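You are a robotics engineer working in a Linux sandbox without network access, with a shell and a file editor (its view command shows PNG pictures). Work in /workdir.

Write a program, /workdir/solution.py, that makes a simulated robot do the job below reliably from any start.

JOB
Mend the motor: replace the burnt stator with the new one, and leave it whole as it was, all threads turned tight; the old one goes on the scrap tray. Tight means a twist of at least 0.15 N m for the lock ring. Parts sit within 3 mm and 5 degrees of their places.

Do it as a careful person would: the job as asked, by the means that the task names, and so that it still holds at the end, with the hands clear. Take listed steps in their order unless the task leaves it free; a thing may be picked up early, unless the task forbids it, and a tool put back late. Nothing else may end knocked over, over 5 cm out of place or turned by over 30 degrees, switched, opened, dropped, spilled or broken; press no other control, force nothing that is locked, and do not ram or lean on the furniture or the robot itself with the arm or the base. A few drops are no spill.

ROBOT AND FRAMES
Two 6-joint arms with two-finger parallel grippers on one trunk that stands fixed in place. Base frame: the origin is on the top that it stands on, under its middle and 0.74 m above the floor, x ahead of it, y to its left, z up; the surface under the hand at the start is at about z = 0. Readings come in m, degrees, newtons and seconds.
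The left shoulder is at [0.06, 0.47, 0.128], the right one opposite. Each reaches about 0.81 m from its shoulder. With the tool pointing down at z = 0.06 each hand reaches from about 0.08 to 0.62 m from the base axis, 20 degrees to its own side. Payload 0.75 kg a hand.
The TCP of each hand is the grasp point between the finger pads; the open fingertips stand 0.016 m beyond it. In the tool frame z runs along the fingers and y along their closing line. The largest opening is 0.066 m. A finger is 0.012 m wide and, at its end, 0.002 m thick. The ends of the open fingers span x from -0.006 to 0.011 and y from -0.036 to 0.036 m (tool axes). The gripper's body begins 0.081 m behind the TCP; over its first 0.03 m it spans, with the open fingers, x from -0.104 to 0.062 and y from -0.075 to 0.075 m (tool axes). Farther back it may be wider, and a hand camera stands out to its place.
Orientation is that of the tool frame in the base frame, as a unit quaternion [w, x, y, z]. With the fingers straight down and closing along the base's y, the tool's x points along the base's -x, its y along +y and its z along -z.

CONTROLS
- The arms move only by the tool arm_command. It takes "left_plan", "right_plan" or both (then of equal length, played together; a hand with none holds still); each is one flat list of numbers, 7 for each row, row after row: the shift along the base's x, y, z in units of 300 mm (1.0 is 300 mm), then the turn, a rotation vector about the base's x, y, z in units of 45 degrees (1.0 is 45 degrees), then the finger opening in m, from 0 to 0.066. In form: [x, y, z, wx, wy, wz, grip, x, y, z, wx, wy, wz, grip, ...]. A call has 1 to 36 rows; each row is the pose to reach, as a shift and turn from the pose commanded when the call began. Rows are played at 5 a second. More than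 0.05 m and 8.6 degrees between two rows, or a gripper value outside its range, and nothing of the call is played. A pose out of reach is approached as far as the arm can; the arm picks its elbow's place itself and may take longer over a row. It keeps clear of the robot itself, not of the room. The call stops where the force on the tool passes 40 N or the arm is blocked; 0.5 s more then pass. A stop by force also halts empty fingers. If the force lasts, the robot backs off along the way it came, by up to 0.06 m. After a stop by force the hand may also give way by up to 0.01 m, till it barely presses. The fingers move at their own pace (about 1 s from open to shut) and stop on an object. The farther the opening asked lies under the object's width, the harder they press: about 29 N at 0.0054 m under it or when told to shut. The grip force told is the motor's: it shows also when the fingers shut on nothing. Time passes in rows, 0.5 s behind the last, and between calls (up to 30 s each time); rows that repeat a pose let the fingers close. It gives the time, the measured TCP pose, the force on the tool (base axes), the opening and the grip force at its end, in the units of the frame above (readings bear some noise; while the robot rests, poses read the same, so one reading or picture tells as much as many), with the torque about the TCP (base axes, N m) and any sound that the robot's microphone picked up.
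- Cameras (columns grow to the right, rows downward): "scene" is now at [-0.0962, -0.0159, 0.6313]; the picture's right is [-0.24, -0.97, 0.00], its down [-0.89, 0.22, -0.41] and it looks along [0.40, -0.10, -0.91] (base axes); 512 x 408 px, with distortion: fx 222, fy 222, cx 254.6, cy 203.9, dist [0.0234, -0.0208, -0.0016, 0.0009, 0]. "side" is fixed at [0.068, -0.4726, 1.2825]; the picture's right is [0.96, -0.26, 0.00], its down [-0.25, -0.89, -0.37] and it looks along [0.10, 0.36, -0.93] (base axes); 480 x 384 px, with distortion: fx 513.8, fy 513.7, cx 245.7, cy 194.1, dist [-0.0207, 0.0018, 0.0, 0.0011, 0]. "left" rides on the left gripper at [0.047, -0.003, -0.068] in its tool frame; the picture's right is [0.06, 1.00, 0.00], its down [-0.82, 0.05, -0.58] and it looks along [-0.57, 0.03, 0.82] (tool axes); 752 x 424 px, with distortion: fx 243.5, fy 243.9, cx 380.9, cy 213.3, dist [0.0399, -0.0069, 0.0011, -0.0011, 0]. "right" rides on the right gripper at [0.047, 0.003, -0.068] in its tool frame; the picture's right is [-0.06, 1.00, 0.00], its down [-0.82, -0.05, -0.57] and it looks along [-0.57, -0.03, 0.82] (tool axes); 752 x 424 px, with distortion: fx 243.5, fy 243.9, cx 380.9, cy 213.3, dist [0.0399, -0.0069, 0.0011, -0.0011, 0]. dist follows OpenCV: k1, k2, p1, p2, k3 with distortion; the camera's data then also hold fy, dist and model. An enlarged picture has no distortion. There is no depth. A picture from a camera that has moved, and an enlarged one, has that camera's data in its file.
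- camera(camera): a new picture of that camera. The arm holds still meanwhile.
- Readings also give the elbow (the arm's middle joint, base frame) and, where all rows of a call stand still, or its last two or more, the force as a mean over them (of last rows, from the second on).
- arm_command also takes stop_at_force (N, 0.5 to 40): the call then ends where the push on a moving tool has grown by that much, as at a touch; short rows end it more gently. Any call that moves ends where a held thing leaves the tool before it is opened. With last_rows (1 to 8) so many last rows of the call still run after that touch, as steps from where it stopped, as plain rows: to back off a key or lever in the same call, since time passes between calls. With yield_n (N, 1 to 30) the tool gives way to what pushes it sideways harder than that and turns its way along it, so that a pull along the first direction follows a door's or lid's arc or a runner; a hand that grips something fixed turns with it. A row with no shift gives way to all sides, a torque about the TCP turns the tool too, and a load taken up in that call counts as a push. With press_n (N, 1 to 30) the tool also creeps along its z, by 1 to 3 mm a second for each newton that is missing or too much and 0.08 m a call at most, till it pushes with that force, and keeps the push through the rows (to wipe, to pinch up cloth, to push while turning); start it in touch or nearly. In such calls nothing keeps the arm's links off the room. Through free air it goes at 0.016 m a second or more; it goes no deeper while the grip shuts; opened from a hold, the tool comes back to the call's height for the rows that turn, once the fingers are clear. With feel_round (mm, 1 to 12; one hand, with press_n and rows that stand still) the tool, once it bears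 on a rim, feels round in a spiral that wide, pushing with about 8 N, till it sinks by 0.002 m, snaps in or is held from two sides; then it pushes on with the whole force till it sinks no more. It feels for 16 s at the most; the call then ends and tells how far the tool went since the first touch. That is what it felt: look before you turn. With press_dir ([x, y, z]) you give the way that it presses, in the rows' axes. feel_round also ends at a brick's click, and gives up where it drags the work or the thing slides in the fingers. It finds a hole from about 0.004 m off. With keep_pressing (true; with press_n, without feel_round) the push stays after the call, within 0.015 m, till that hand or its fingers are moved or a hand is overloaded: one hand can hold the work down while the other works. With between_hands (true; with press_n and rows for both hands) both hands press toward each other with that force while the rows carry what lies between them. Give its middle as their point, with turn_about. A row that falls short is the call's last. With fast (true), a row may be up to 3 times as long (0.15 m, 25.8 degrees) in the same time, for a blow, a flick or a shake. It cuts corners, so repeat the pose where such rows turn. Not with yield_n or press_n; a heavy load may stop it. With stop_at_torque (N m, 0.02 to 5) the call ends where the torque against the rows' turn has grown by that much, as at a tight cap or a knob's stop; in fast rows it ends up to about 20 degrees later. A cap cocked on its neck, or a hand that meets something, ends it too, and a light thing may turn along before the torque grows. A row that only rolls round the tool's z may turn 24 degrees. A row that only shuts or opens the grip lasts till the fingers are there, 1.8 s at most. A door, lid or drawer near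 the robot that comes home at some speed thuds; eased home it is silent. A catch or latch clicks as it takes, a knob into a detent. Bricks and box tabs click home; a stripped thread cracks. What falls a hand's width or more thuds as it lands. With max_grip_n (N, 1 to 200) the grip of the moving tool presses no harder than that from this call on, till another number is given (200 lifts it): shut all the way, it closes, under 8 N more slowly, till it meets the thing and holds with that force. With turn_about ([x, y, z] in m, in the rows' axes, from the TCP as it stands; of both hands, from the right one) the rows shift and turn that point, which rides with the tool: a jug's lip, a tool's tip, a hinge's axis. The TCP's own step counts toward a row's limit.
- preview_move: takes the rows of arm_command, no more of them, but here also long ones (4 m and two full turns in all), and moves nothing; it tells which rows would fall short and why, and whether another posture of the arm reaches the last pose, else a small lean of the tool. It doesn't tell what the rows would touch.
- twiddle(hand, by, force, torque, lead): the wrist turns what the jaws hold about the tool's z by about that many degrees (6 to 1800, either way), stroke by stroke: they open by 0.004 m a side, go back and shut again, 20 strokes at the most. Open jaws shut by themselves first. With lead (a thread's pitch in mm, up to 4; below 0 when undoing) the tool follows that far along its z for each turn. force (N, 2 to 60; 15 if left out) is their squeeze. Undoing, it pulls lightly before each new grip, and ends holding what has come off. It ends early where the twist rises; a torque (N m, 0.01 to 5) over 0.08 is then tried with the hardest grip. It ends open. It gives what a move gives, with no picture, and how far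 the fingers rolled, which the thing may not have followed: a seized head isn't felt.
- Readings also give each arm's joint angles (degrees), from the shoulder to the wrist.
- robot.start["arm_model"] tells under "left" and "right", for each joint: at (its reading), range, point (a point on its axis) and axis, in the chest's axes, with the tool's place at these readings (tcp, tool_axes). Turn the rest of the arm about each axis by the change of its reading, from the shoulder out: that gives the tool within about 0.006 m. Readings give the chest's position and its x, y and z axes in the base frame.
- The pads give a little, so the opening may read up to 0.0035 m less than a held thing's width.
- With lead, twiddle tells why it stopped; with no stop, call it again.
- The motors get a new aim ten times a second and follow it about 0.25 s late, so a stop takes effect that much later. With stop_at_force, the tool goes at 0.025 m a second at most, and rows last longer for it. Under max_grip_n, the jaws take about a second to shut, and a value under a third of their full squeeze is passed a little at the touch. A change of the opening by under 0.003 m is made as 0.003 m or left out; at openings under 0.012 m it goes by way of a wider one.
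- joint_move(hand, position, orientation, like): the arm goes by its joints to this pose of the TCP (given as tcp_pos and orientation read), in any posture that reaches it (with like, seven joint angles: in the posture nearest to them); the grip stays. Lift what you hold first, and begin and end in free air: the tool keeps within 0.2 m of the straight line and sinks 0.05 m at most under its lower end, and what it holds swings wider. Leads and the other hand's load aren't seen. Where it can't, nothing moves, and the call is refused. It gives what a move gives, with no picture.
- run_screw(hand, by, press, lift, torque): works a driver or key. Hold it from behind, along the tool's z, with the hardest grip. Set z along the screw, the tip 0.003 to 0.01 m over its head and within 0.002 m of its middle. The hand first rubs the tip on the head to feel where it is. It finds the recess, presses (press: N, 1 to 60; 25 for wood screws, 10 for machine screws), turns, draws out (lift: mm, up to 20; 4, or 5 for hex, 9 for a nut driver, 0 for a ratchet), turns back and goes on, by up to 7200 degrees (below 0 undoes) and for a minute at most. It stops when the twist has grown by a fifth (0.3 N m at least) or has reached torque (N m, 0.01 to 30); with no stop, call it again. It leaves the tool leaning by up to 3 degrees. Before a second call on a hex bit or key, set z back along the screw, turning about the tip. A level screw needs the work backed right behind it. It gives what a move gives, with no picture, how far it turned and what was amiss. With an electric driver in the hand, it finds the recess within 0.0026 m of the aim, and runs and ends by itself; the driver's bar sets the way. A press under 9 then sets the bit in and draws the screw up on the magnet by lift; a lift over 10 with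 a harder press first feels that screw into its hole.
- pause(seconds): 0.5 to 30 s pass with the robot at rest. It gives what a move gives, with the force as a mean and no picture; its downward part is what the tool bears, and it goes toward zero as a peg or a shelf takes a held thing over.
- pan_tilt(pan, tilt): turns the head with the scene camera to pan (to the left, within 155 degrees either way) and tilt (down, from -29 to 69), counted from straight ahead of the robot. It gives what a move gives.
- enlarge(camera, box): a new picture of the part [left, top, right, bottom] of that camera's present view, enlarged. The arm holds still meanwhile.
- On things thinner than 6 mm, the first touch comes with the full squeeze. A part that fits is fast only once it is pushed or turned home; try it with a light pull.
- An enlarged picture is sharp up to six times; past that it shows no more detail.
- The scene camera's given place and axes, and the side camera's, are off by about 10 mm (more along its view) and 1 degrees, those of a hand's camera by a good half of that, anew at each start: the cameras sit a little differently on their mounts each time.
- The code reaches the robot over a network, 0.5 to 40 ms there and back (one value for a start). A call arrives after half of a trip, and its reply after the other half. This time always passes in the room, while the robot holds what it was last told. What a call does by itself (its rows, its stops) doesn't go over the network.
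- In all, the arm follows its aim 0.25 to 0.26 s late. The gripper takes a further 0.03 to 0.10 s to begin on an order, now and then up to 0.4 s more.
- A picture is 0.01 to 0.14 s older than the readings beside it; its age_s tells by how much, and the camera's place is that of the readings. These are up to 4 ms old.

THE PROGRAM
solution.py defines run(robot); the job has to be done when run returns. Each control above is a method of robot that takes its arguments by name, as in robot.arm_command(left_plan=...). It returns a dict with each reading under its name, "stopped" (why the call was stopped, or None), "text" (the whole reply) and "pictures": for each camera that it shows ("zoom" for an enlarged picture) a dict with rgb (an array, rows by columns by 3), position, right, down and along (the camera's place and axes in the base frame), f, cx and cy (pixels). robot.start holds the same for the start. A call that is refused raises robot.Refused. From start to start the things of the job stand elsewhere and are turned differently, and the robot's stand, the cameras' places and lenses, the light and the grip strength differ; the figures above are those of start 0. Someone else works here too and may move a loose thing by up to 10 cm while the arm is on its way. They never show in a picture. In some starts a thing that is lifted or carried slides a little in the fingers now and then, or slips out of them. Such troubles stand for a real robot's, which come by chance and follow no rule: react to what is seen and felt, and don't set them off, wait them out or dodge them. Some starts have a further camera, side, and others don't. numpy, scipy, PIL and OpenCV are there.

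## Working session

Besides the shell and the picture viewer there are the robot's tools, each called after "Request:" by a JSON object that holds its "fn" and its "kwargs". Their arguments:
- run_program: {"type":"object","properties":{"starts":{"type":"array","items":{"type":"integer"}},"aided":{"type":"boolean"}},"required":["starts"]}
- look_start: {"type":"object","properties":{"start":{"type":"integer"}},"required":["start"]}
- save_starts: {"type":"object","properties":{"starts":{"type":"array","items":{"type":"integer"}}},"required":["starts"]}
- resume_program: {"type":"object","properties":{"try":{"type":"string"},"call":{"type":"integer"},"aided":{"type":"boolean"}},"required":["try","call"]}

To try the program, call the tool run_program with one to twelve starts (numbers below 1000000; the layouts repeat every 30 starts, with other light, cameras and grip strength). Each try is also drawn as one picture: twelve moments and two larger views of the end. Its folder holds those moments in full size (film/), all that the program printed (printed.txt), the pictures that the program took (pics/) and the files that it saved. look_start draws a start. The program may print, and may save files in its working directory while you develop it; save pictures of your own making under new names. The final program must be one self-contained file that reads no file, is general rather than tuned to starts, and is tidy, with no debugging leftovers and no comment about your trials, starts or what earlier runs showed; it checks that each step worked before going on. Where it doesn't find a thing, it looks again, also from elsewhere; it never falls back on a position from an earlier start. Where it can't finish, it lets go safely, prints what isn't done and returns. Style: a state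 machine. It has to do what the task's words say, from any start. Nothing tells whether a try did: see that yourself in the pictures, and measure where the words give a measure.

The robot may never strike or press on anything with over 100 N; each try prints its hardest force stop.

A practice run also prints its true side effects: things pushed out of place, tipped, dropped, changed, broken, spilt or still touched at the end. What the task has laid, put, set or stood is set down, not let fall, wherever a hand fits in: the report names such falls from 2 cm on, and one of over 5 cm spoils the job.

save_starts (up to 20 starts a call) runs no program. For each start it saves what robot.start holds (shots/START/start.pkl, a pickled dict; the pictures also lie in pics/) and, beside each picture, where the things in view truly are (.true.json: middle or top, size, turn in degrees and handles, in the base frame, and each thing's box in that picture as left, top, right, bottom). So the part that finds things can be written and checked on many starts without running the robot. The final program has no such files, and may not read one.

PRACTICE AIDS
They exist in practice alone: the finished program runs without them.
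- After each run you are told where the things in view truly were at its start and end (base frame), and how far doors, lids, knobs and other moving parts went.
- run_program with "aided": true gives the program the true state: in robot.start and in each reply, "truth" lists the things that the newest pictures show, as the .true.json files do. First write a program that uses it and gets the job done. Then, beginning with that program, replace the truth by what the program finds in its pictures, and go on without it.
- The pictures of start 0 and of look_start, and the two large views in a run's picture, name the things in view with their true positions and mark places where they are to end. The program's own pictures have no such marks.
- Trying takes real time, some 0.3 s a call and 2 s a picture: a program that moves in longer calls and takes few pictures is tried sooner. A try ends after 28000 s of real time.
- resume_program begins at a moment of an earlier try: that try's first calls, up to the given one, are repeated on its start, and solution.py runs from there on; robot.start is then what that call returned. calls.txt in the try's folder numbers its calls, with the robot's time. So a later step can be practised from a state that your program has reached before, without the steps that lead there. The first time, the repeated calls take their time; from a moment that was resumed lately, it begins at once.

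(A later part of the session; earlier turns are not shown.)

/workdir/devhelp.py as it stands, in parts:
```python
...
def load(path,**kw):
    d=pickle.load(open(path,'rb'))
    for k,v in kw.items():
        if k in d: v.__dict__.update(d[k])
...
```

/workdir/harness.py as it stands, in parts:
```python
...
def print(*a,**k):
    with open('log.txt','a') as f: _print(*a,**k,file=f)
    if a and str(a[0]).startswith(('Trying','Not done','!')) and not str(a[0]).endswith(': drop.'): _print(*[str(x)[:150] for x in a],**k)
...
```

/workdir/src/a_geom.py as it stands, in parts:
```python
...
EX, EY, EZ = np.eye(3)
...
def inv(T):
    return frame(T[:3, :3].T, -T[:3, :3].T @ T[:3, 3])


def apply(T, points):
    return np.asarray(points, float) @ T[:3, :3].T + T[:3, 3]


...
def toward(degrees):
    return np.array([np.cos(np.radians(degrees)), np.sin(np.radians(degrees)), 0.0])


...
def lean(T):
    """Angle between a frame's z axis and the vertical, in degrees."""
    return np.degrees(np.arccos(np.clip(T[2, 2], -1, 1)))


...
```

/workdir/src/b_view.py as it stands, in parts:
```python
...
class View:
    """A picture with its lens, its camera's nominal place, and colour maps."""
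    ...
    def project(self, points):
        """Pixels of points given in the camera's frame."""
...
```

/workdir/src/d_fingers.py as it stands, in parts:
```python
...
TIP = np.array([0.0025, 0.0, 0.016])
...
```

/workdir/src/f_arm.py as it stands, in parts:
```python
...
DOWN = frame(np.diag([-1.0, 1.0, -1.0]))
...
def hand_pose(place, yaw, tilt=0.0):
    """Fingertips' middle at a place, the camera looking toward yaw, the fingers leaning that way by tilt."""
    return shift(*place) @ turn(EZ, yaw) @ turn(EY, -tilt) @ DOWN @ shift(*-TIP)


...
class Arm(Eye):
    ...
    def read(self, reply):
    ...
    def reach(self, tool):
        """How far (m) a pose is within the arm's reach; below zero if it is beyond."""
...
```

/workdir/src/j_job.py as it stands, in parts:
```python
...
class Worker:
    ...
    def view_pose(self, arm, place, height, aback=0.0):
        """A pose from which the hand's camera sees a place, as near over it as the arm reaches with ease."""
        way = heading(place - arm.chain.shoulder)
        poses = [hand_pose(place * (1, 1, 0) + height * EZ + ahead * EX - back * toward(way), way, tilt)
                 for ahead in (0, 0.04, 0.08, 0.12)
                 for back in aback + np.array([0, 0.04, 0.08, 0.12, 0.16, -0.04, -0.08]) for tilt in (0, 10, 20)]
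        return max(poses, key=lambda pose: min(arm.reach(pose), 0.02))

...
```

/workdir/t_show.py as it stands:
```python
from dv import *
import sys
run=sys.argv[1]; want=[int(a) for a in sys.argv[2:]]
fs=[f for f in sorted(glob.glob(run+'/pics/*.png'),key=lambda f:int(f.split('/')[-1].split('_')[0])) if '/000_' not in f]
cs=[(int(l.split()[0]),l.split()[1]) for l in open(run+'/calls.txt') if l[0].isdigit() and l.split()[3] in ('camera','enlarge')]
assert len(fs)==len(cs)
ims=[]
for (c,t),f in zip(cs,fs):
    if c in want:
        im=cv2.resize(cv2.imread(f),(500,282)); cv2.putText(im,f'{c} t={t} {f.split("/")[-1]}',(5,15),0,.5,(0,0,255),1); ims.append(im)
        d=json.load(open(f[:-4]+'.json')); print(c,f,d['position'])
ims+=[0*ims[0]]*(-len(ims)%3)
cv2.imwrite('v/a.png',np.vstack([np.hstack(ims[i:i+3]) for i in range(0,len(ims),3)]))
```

View /workdir/runs/080_start12014/film.png

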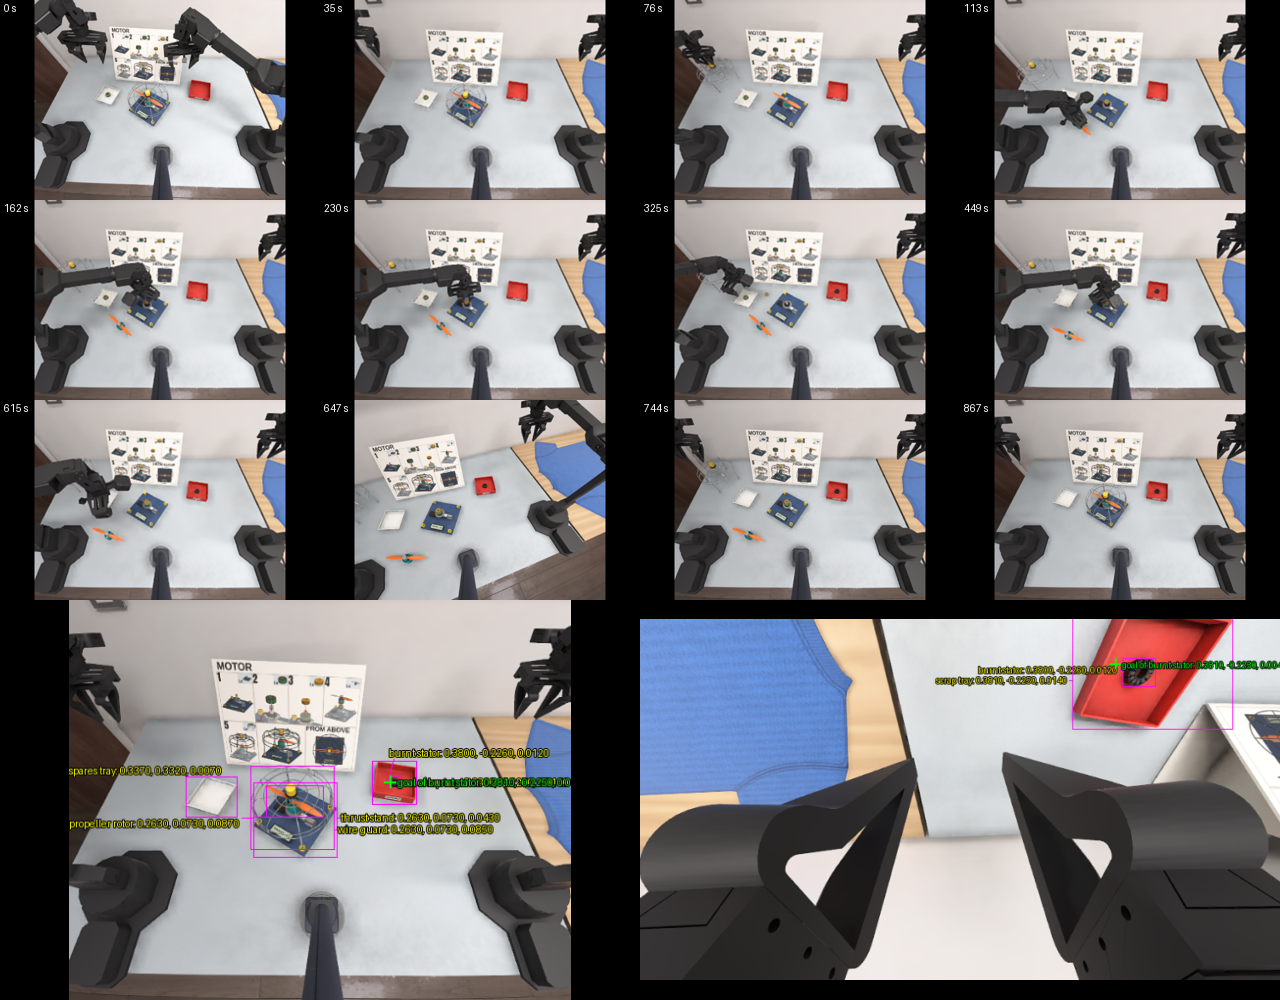

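```bash
cd /workdir && awk '$1>=474 && $1<=575 && ($4=="camera"||$4=="enlarge"||$4=="pan_tilt"){printf "%s:%s:%s ", $1,$2,substr($4,1,3)}' runs/080_start12014/calls.txt; echo; awk '$1>=265 && $1<=300 && ($4=="camera"||$4=="enlarge"||$4=="pan_tilt"){printf "%s:%s:%s ", $1,$2,substr($4,1,3)}' runs/080_start12022/calls.txt
```

```text
477:599.4:cam 478:599.6:enl 479:601.8:enl 486:611.1:cam 487:611.4:enl 488:613.1:enl 489:615.1:enl 490:617.1:enl 493:625.1:pan 494:625.1:cam 495:626.7:enl 498:632.2:cam 499:632.5:enl 500:634.5:enl 503:642.8:pan 504:642.8:cam 505:644.6:enl 506:644.8:enl 507:645.0:enl 508:645.2:enl 509:646.9:pan 510:646.9:cam 511:648.7:enl 512:648.9:enl 515:654.5:cam 516:654.8:enl 517:657.1:enl 518:659.2:enl 519:661.2:enl 521:664.8:cam 522:665.2:enl 523:667.7:enl 524:670.0:enl 525:672.0:enl 527:677.0:cam 528:677.3:enl 530:682.7:cam 531:683.0:enl 532:685.3:enl 533:687.2:enl 534:689.6:enl 536:694.1:cam 537:694.4:enl 539:701.6:cam 544:709.7:cam 545:710.0:enl 546:712.5:enl 548:717.2:cam 550:720.4:cam 555:728.9:cam 556:729.2:enl 557:731.1:enl 558:733.4:enl 559:735.6:enl 562:743.9:pan 563:743.9:cam 564:745.7:enl 567:751.3:cam 568:751.6:enl 569:753.8:enl 570:755.9:enl 574:763.0:cam 575:763.2:enl 
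269:382.9:cam 270:382.9:enl 275:392.8:cam 276:393.2:enl 277:395.5:enl 284:406.4:cam 285:407.2:enl 289:412.6:cam 290:412.9:enl 293:415.8:cam 294:415.9:enl 300:424.9:cam 
```

```bash
cd /workdir && python3 t_show.py runs/080_start12014 477 478 479 486 487 495 498 499 500 567 568 575 >/dev/null; cp v/a.png v/b.png; python3 t_show.py runs/080_start12022 275 276 277 284 285 289 >/dev/null
```

```text
(no output)
```

View /workdir/v/b.png

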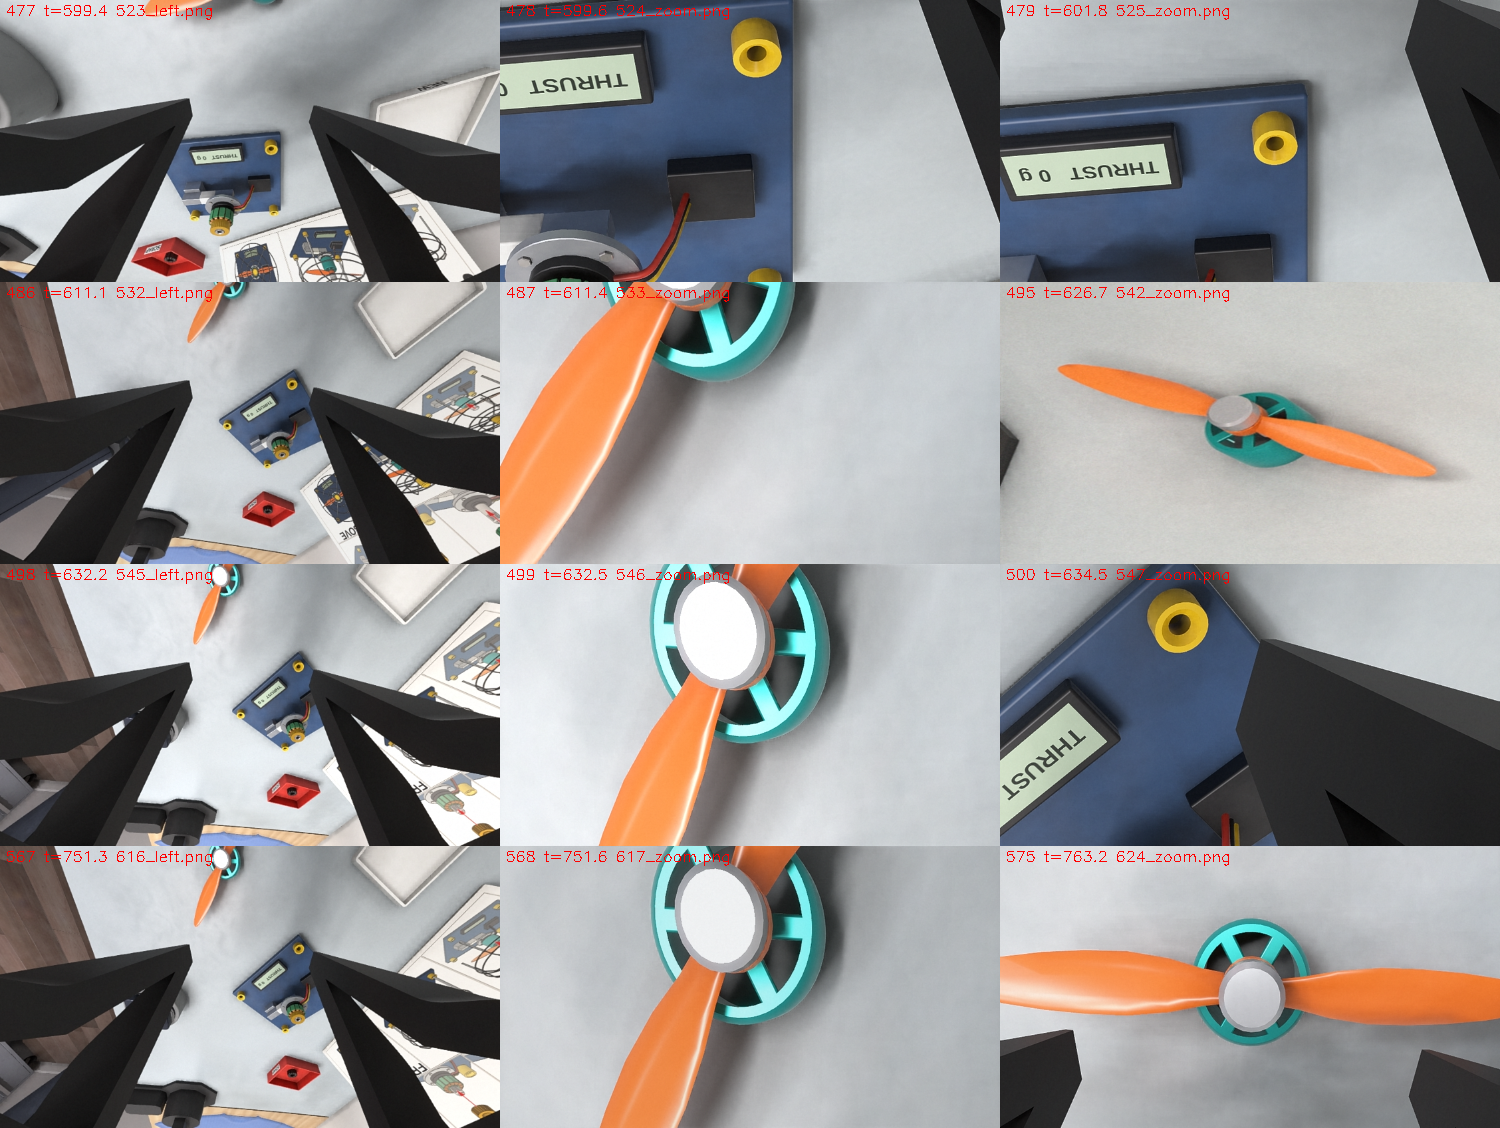

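View /workdir/v/a.png

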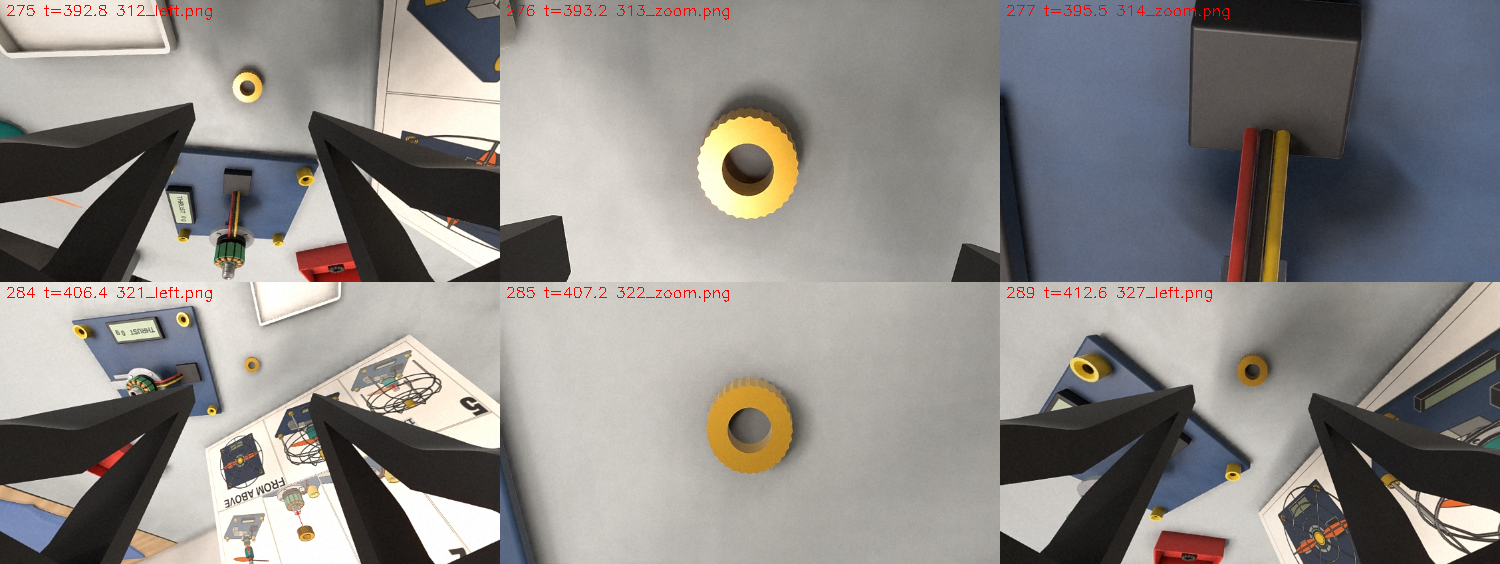

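```bash
cd /workdir && cat src/e_kin.py && sed -n 1,120p src/f_arm.py && sed -n 30,83p src/a_geom.py && cat t_kin.py | head -30
```

```text
# ---------------------------------------------------------------- an arm's kinematics

WRIST = np.array([0.0, 0.0, -0.2])
SWING = 76.0    # degrees that the first joint may turn either way before the arm would meet the robot's body
STRETCH = 41.0  # the elbow's least angle, at which the arm is as stretched as it will go


class Chain:
    """The six turning joints of an arm, in the base frame; angles in radians."""

    JOINTS = [0, 1, 3, 4, 5, 6]

    def __init__(self, model, chest):
        def rows(key):
            return np.array(model[key], float)[self.JOINTS]

        self.home, self.range = np.radians(rows("at")), np.radians(rows("range"))
        self.range[0], self.range[2, 0] = np.radians([-SWING, SWING]), np.radians(STRETCH)
        self.points, self.axes = apply(chest, rows("point")), unit(rows("axis")) @ chest[:3, :3].T
        u, _, vt = np.linalg.svd(np.array(model["tool_axes"], float).T)
        self.tool = chest @ frame(u @ vt, model["tcp"])
        self.shoulder = self.points[1]
        self.length = np.linalg.norm(np.diff(self.points[[1, 2, 4]], axis=0), axis=1).sum()

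    def forward(self, joints):
        """The tool's pose, and its shift and turn for a unit turn of each joint."""
        T, points, axes = np.eye(4), np.zeros((6, 3)), np.zeros((6, 3))
        for i, R in enumerate(rot(self.axes * (joints - self.home)[:, None])):
            points[i], axes[i] = apply(T, self.points[i]), T[:3, :3] @ self.axes[i]
            T = T @ frame(R, self.points[i] - R @ self.points[i])
        T = T @ self.tool
        return T, np.vstack([np.cross(axes, T[:3, 3] - points).T, axes.T])

    def pose(self, joints):
        return self.forward(joints)[0]

    def solve(self, target, joints, limits):
        """Joint angles near the given ones, and within limits, that reach a pose or come nearest to it."""
        joints, scale, tried = np.clip(joints, *limits.T), np.array([1, 1, 1, 0.2, 0.2, 0.2]), []
        for _ in range(60):
            T, J = self.forward(joints)
            miss, J = difference(target, T) * scale, J * scale[:, None]
            tried.append((np.linalg.norm(miss), joints))
            if np.linalg.norm(miss) < 1e-6:
                break
            J = J * np.where(J.T @ miss > 0, joints < limits[:, 1], joints > limits[:, 0])
            step = np.linalg.solve(J.T @ J + (1e-6 + 0.02 * np.linalg.norm(miss) ** 1.5) * np.eye(6), J.T @ miss)
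            joints = np.clip(joints + step / max(1, np.abs(step).max() / 0.4), *limits.T)
        return best(tried)[1]


# ---------------------------------------------------------------- an arm with its hand and camera

OPEN = 0.066
DOWN = frame(np.diag([-1.0, 1.0, -1.0]))
SLACK = np.radians([0.27, 0.47, 0.37, 0.13, 0.09, 0.16])    # how far a joint's aim leads before it moves
DROOP = np.radians([0.0, 0.0, 0.0, 0.0, -1.3, 0.0])         # how far, besides, it lies off for the hand's weight


class Trouble(Exception):
    """A step didn't work; the message tells what was seen or felt."""


class Eye:
    """A camera of the robot."""

    def __init__(self, robot, name):
        self.robot, self.name = robot, name

    def look(self):
        return View(self.robot.camera(camera=self.name)["pictures"][self.name])

    def closer(self, view, points):
        """The picture and, if it shows more, an enlargement round some points of the camera's frame."""
        pixels, size = view.project(points), np.array([view.width, view.height], float)
        low, high = np.clip([pixels.min(0), pixels.max(0)], 0, size)
        share = max((1.1 * (high - low) / size).max(), 1 / 6)
        if share > 0.7:
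            return [view]
        corner = np.clip((low + high - share * size) / 2, 0, (1 - share) * size)
        box = [int(round(pixel)) for pixel in (*corner, *(corner + share * size))]
        return [view, View(self.robot.enlarge(camera=self.name, box=box)["pictures"]["zoom"])]

    def cover(self):
        return Stencil()


class Head(Eye):
    def __init__(self, robot):
        super().__init__(robot, "scene")
        self.told, self.error = np.eye(4), np.eye(4)

    def look(self):
        view = super().look()
        self.told = view.pose
        return view

    def camera(self):
        return self.told @ self.error


def hand_pose(place, yaw, tilt=0.0):
    """Fingertips' middle at a place, the camera looking toward yaw, the fingers leaning that way by tilt."""
    return shift(*place) @ turn(EZ, yaw) @ turn(EY, -tilt) @ DOWN @ shift(*-TIP)


def yaw_of(tool):
    return heading(tool[:3, 1]) - 90


def raised(T, height):
    return shift(0, 0, height) @ T


class Arm(Eye):
    """Keeps an estimate of where the hand truly is, and moves it through the joints' friction."""

    def __init__(self, robot, name):
        super().__init__(robot, name)
        start = robot.start
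        self.chain = Chain(start["arm_model"][name], frame(np.array(start["chest axes"]).T, start["chest position"]))
        self.offsets, self.bias, self.anchored = np.zeros(6), np.eye(4), False
        self.held, self.hold, self.span, self.snapped = None, np.eye(4), 0.0, False
        self.read(start)
        self.aim, self.before, self.slack, self.grip = self.joints, self.joints, np.zeros(6), OPEN
        self.tool_in_camera = inv(View(start["pictures"][name]).pose) @ self.chain.pose(self.joints)

    def read(self, reply):
        w, x, y, z = reply[self.name + "_orientation"]
        told = frame(Rotation.from_quat([x, y, z, w]).as_matrix(), reply[self.name + "_tcp_pos"])
        joints = np.radians(reply[self.name + "_joint angles"])[Chain.JOINTS]
        T, J = self.chain.forward(joints)
        weight = np.array([5, 5, 5, 0.5, 0.5, 0.5])
        self.joints = joints + np.linalg.lstsq(np.vstack([J * weight[:, None], np.eye(6)]),
                                               np.r_[difference(told, T) * weight, np.zeros(6)], rcond=None)[0]
        self.opening = reply[self.name + "_grip_width"]
        self.force = np.array(reply[self.name + "_ft_force"])
        self.torque = np.array(reply[self.name + "_torque"])
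        self.snapped |= any(sound in str(reply.get("heard")) for sound in ("snap", "click"))
        self.carry()
        return reply

    def carry(self):
        if self.held:
            self.held.pose = self.pose() @ self.hold

    def pose(self, joints=None):
        return self.bias @ self.chain.pose((self.joints if joints is None else joints) + self.offsets)

    def tip(self):
        return apply(self.pose(), TIP)

    def camera(self):
        return self.pose() @ inv(self.tool_in_camera)

    def bearing(self, tool):
        return heading(apply(tool, WRIST) - self.chain.shoulder)

    def roll(self, tool):
        """The hand's yaw, counted from the way that the arm points."""
        return wrap(yaw_of(tool) - self.bearing(tool))

    def reach(self, tool):
        """How far (m) a pose is within the arm's reach; below zero if it is beyond."""
        wrist = apply(inv(self.bias) @ tool, WRIST) - self.chain.shoulder
        flat, swing = np.hypot(*wrist[:2]), heading(wrist) - np.degrees(self.offsets[0]) * self.chain.axes[0, 2]
        span = np.linalg.norm(wrist)
        pitch = np.arctan2(wrist[2], flat) - np.arccos(min(span / self.chain.length, 1))
        bend = np.degrees(np.arccos(tool[:3, 2] @ (np.cos(pitch) * toward(heading(wrist)) + np.sin(pitch) * EZ)))
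def frame(rotation=None, origin=(0, 0, 0)):
    T = np.eye(4)
    if rotation is not None:
        T[:3, :3] = rotation
    T[:3, 3] = origin
    return T


def shift(x, y, z):
    return frame(None, (x, y, z))


def turn(axis, degrees):
    return frame(rot(np.asarray(axis, float) * np.radians(degrees)))


def inv(T):
    return frame(T[:3, :3].T, -T[:3, :3].T @ T[:3, 3])


def apply(T, points):
    return np.asarray(points, float) @ T[:3, :3].T + T[:3, 3]


def difference(a, b):
    """Shift and turn, in the base frame's axes, that take pose b to pose a."""
    return np.concatenate([a[:3, 3] - b[:3, 3], rotvec(a[:3, :3] @ b[:3, :3].T)])


def unit(v):
    return v / (np.linalg.norm(v, axis=-1, keepdims=True) + 1e-12)


def heading(v):
    return np.degrees(np.arctan2(v[1], v[0]))


def toward(degrees):
    return np.array([np.cos(np.radians(degrees)), np.sin(np.radians(degrees)), 0.0])


def wrap(degrees, period=360.0):
    return (degrees + period / 2) % period - period / 2


def lean(T):
    """Angle between a frame's z axis and the vertical, in degrees."""
    return np.degrees(np.arccos(np.clip(T[2, 2], -1, 1)))


def best(choices):
    """Of tuples that begin with a cost, the cheapest."""
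    return min(choices, key=lambda choice: choice[0])

exec(open('dv.py').read())
p,O,F=pickle.load(open('geo19.pkl','rb')); st=pickle.load(open('shots/19/start.pkl','rb'))
ch=Chain(st['arm_model']['right'],frame(np.array(st['chest axes']).T,st['chest position']))
S=shift(.227,-.067,0)@turn(EZ,-73)
Q=[]
for T,r in O:
    q=np.radians(r['right_joint angles'])[Chain.JOINTS]; M=quatT(r['right_tcp_pos'],r['right_orientation'])
    d=difference(M,ch.pose(q)); 
    if len(Q)<7: print((d[:3]*1000).round(1),np.degrees(d[3:]).round(2))
    Q.append(ch.solve(M,q)[0])
def res(x,sag):
    out=[]
    for q,(T,r) in zip(Q,O):
        dq=x[:6].copy()
        if sag:
            J=ch.forward(q)[1]; P=ch.pose(q)
            tau=J.T@np.r_[0,0,-1,np.cross(-0.1*P[:3,2],[0,0,-1])]
            dq+=tau*np.r_[0,x[12],x[13],x[14],x[15],0]
        true=S@inv(T)@F@frame(rot(x[9:12]*[1,1,0]),x[6:9])
        d=difference(true,ch.pose(q+dq)); out+=list(d[:3]*1000)+list(np.degrees(d[3:])*4)
    return np.r_[out,x[:12]*10,x[12:]*.1]
for sag in (0,1):
    s=least_squares(res,np.zeros(16),args=(sag,)); print(np.degrees(s.x[:6]),s.x[6:9]*1000,np.degrees(s.x[9:11]),s.x[12:])
    print((s.fun[:90].reshape(-1,6)/[1,1,1,4,4,4]).round(1).T)
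```

```bash
cd /workdir && sed -n 120,135p src/f_arm.py; cat dv.py | head -20; cat > t_near.py <<'EOF'
exec(open('dv.py').read())
st=pickle.load(open('shots/19/start.pkl','rb'))
class R: start=st
w=Worker(R()); arm=w.left; print(arm.chain.shoulder)
v=View(st['pictures']['left'])
def pix(pose,p):
    return v.project(apply(arm.tool_in_camera@inv(pose),p[None]))[0]
for way in (-75,-60,-30,0):
  for r in (0.13,0.15,0.17,0.19,0.21,0.24,0.27):
    p=arm.chain.shoulder*(1,1,0)+r*toward(way)
    pose=w.view_pose(arm,p,0.2,0.04)
    print(way,r,p.round(2),'view',(apply(pose,TIP)-p).round(2),round(lean(pose@DOWN)),'pix',pix(pose,p+0.03*EZ).round(),
      'grasp reach',[round(arm.reach(hand_pose(p+0.04*EZ,way,t)),3) for t in (0,-8,-28)],
      'scan reach',[round(arm.reach(hand_pose(p+0.2*EZ-0.04*toward(way),way,t)),3) for t in (0,-15,-30)])
EOF
python3 t_near.py
```

```text
        bend = np.degrees(np.arccos(tool[:3, 2] @ (np.cos(pitch) * toward(heading(wrist)) + np.sin(pitch) * EZ)))
        return min(self.chain.length - 0.021 - span, flat - 0.22, flat * np.radians(SWING - abs(swing)),
                   0.004 * (122 - bend), 0.002 * (168 - abs(self.roll(tool)) - lean(tool @ DOWN)))

    def anchor(self, true_pose):
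        """Takes over a measured pose of the tool, and explains what it can by offsets of the joints."""
        spread = np.radians([1.0, 1.0, 1.0, 2.0, 2.0, 4.0])
        noise = np.r_[0.008, 0.008, 0.003, np.radians([0.2, 0.2, 1.0])]
        for _ in range(3):
            T, J = self.chain.forward(self.joints + self.offsets)
            A = np.vstack([J / noise[:, None], np.diag(1 / spread)])
            self.offsets = self.offsets + np.linalg.lstsq(
                A, np.r_[difference(true_pose, T) / noise, -self.offsets / spread], rcond=None)[0]
        self.bias, self.anchored = true_pose @ inv(self.chain.pose(self.joints + self.offsets)), True
        self.carry()

import json, pickle, glob, sys, os
import numpy as np, cv2
np.set_printoptions(precision=4, suppress=True, linewidth=170)
for f in sorted(glob.glob('/workdir/src/*.py')):
    exec(compile(open(f).read(),f,'exec'))
from montage import montage
def loadpic(path):
    d=json.load(open(path[:-4]+'.json')); d['rgb']=cv2.imread(path)[...,::-1].copy(); return d
def loadview(path): return View(loadpic(path))
def quatT(p,q): return frame(Rotation.from_quat([q[1],q[2],q[3],q[0]]).as_matrix(),p)
def bgr(v): return np.ascontiguousarray(v.rgb[...,::-1]).astype(np.uint8)
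def crop(v,box,k=4,grid=10):
    x0,y0,x1,y1=box; im=cv2.resize(bgr(v)[y0:y1,x0:x1],None,fx=k,fy=k,interpolation=cv2.INTER_CUBIC)
    for x in range(-(-x0//grid)*grid,x1,grid): cv2.putText(im,str(x),(int((x-x0+.5)*k),10),0,0.3,(0,0,255)); cv2.line(im,(int((x-x0+.5)*k),0),(int((x-x0+.5)*k),5),(0,0,255))
    for y in range(-(-y0//grid)*grid,y1,grid): cv2.putText(im,str(y),(6,int((y-y0+.5)*k)),0,0.3,(0,0,255)); cv2.line(im,(0,int((y-y0+.5)*k)),(5,int((y-y0+.5)*k)),(0,0,255))
    return im
def overlay(view, edges, T, im=None, k=1, col=(255,0,255), covered=None):
    if im is None: im=cv2.resize(bgr(view),None,fx=k,fy=k,interpolation=cv2.INTER_CUBIC)
    edges=in_sight(view,edges,T,covered)
    if len(edges):
[0.0599 0.4701 0.1282]
-75 0.13 [0.09 0.34 0.  ] view [ 0.13 -0.04  0.2 ] 0 pix [232. -19.] grasp reach [np.float64(-0.088), np.float64(-0.057), np.float64(0.004)] scan reach [np.float64(-0.128), np.float64(-0.072), np.float64(-0.02)]
-75 0.15 [0.1  0.33 0.  ] view [ 0.13 -0.04  0.2 ] 0 pix [232. -19.] grasp reach [np.float64(-0.067), np.float64(-0.037), np.float64(0.004)] scan reach [np.float64(-0.108), np.float64(-0.052), np.float64(0.0)]
-75 0.17 [0.1  0.31 0.  ] view [ 0.09 -0.04  0.2 ] 0 pix [287.   5.] grasp reach [np.float64(-0.047), np.float64(-0.017), np.float64(0.005)] scan reach [np.float64(-0.088), np.float64(-0.032), np.float64(0.004)]
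-75 0.19 [0.11 0.29 0.  ] view [ 0.05 -0.04  0.2 ] 0 pix [338.  27.] grasp reach [np.float64(-0.027), np.float64(0.003), np.float64(0.005)] scan reach [np.float64(-0.067), np.float64(-0.012), np.float64(0.005)]
-75 0.21 [0.11 0.27 0.  ] view [ 0.05 -0.04  0.2 ] 0 pix [338.  27.] grasp reach [np.float64(-0.008), np.float64(0.004), np.float64(0.005)] scan reach [np.float64(-0.048), np.float64(0.004), np.float64(0.005)]
-75 0.24 [0.12 0.24 0.  ] view [0.04 0.   0.2 ] 0 pix [340.  83.] grasp reach [np.float64(0.004), np.float64(0.005), np.float64(0.006)] scan reach [np.float64(-0.018), np.float64(0.005), np.float64(0.005)]
-75 0.27 [0.13 0.21 0.  ] view [0.03 0.04 0.2 ] 0 pix [341. 127.] grasp reach [np.float64(0.005), np.float64(0.005), np.float64(0.007)] scan reach [np.float64(0.004), np.float64(0.005), np.float64(0.006)]
-60 0.13 [0.12 0.36 0.  ] view [ 0.14 -0.03  0.2 ] 0 pix [237. -76.] grasp reach [np.float64(-0.088), np.float64(-0.057), np.float64(0.014)] scan reach [np.float64(-0.128), np.float64(-0.072), np.float64(-0.02)]
-60 0.15 [0.13 0.34 0.  ] view [ 0.1  -0.03  0.2 ] 0 pix [293. -29.] grasp reach [np.float64(-0.068), np.float64(-0.037), np.float64(0.034)] scan reach [np.float64(-0.108), np.float64(-0.052), np.float64(0.0)]
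-60 0.17 [0.14 0.32 0.  ] view [ 0.1  -0.03  0.2 ] 0 pix [293. -29.] grasp reach [np.float64(-0.047), np.float64(-0.017), np.float64(0.054)] scan reach [np.float64(-0.087), np.float64(-0.032), np.float64(0.02)]
-60 0.19 [0.15 0.31 0.  ] view [ 0.06 -0.03  0.2 ] 0 pix [342.  11.] grasp reach [np.float64(-0.027), np.float64(0.003), np.float64(0.074)] scan reach [np.float64(-0.067), np.float64(-0.012), np.float64(0.04)]
-60 0.21 [0.16 0.29 0.  ] view [ 0.02 -0.03  0.2 ] 0 pix [384.  46.] grasp reach [np.float64(-0.007), np.float64(0.023), np.float64(0.088)] scan reach [np.float64(-0.047), np.float64(0.008), np.float64(0.042)]
-60 0.24 [0.18 0.26 0.  ] view [0.  0.  0.2] 0 pix [381.  98.] grasp reach [np.float64(0.023), np.float64(0.053), np.float64(0.096)] scan reach [np.float64(-0.017), np.float64(0.038), np.float64(0.042)]
-60 0.27 [0.19 0.24 0.  ] view [0.  0.  0.2] 0 pix [381.  98.] grasp reach [np.float64(0.053), np.float64(0.083), np.float64(0.104)] scan reach [np.float64(0.013), np.float64(0.068), np.float64(0.04)]
-30 0.13 [0.17 0.41 0.  ] view [ 0.11 -0.02  0.2 ] 0 pix [331. -88.] grasp reach [np.float64(-0.088), np.float64(-0.057), np.float64(0.014)] scan reach [np.float64(-0.128), np.float64(-0.072), np.float64(-0.02)]
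-30 0.15 [0.19 0.4  0.  ] view [ 0.11 -0.02  0.2 ] 0 pix [331. -88.] grasp reach [np.float64(-0.068), np.float64(-0.037), np.float64(0.034)] scan reach [np.float64(-0.108), np.float64(-0.052), np.float64(0.0)]
-30 0.17 [0.21 0.39 0.  ] view [ 0.07 -0.02  0.2 ] 0 pix [361. -13.] grasp reach [np.float64(-0.048), np.float64(-0.017), np.float64(0.054)] scan reach [np.float64(-0.088), np.float64(-0.032), np.float64(0.02)]
-30 0.19 [0.22 0.38 0.  ] view [ 0.07 -0.02  0.2 ] 0 pix [361. -13.] grasp reach [np.float64(-0.027), np.float64(0.003), np.float64(0.074)] scan reach [np.float64(-0.068), np.float64(-0.012), np.float64(0.04)]
-30 0.21 [0.24 0.37 0.  ] view [ 0.03 -0.02  0.2 ] 0 pix [384.  46.] grasp reach [np.float64(-0.008), np.float64(0.023), np.float64(0.094)] scan reach [np.float64(-0.048), np.float64(0.008), np.float64(0.042)]
-30 0.24 [0.27 0.35 0.  ] view [0.  0.  0.2] 0 pix [381.  98.] grasp reach [np.float64(0.023), np.float64(0.053), np.float64(0.124)] scan reach [np.float64(-0.017), np.float64(0.038), np.float64(0.042)]
-30 0.27 [0.29 0.34 0.  ] view [0.  0.  0.2] 0 pix [381.  98.] grasp reach [np.float64(0.053), np.float64(0.083), np.float64(0.154)] scan reach [np.float64(0.013), np.float64(0.068), np.float64(0.04)]
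0 0.13 [0.19 0.47 0.  ] view [0.12 0.   0.2 ] 0 pix [ 392. -107.] grasp reach [np.float64(-0.088), np.float64(-0.057), np.float64(0.014)] scan reach [np.float64(-0.128), np.float64(-0.072), np.float64(-0.02)]
0 0.15 [0.21 0.47 0.  ] view [0.12 0.   0.2 ] 0 pix [ 392. -107.] grasp reach [np.float64(-0.068), np.float64(-0.037), np.float64(0.034)] scan reach [np.float64(-0.108), np.float64(-0.052), np.float64(0.0)]
0 0.17 [0.23 0.47 0.  ] view [0.08 0.   0.2 ] 0 pix [387. -20.] grasp reach [np.float64(-0.047), np.float64(-0.017), np.float64(0.054)] scan reach [np.float64(-0.088), np.float64(-0.032), np.float64(0.02)]
0 0.19 [0.25 0.47 0.  ] view [0.08 0.   0.2 ] 0 pix [387. -20.] grasp reach [np.float64(-0.028), np.float64(0.003), np.float64(0.074)] scan reach [np.float64(-0.068), np.float64(-0.012), np.float64(0.04)]
0 0.21 [0.27 0.47 0.  ] view [0.04 0.   0.2 ] 0 pix [384.  46.] grasp reach [np.float64(-0.008), np.float64(0.023), np.float64(0.094)] scan reach [np.float64(-0.048), np.float64(0.008), np.float64(0.042)]
0 0.24 [0.3  0.47 0.  ] view [0.  0.  0.2] 0 pix [381.  98.] grasp reach [np.float64(0.023), np.float64(0.053), np.float64(0.124)] scan reach [np.float64(-0.017), np.float64(0.038), np.float64(0.042)]
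0 0.27 [0.33 0.47 0.  ] view [0.  0.  0.2] 0 pix [381.  98.] grasp reach [np.float64(0.053), np.float64(0.083), np.float64(0.154)] scan reach [np.float64(0.013), np.float64(0.068), np.float64(0.04)]
```

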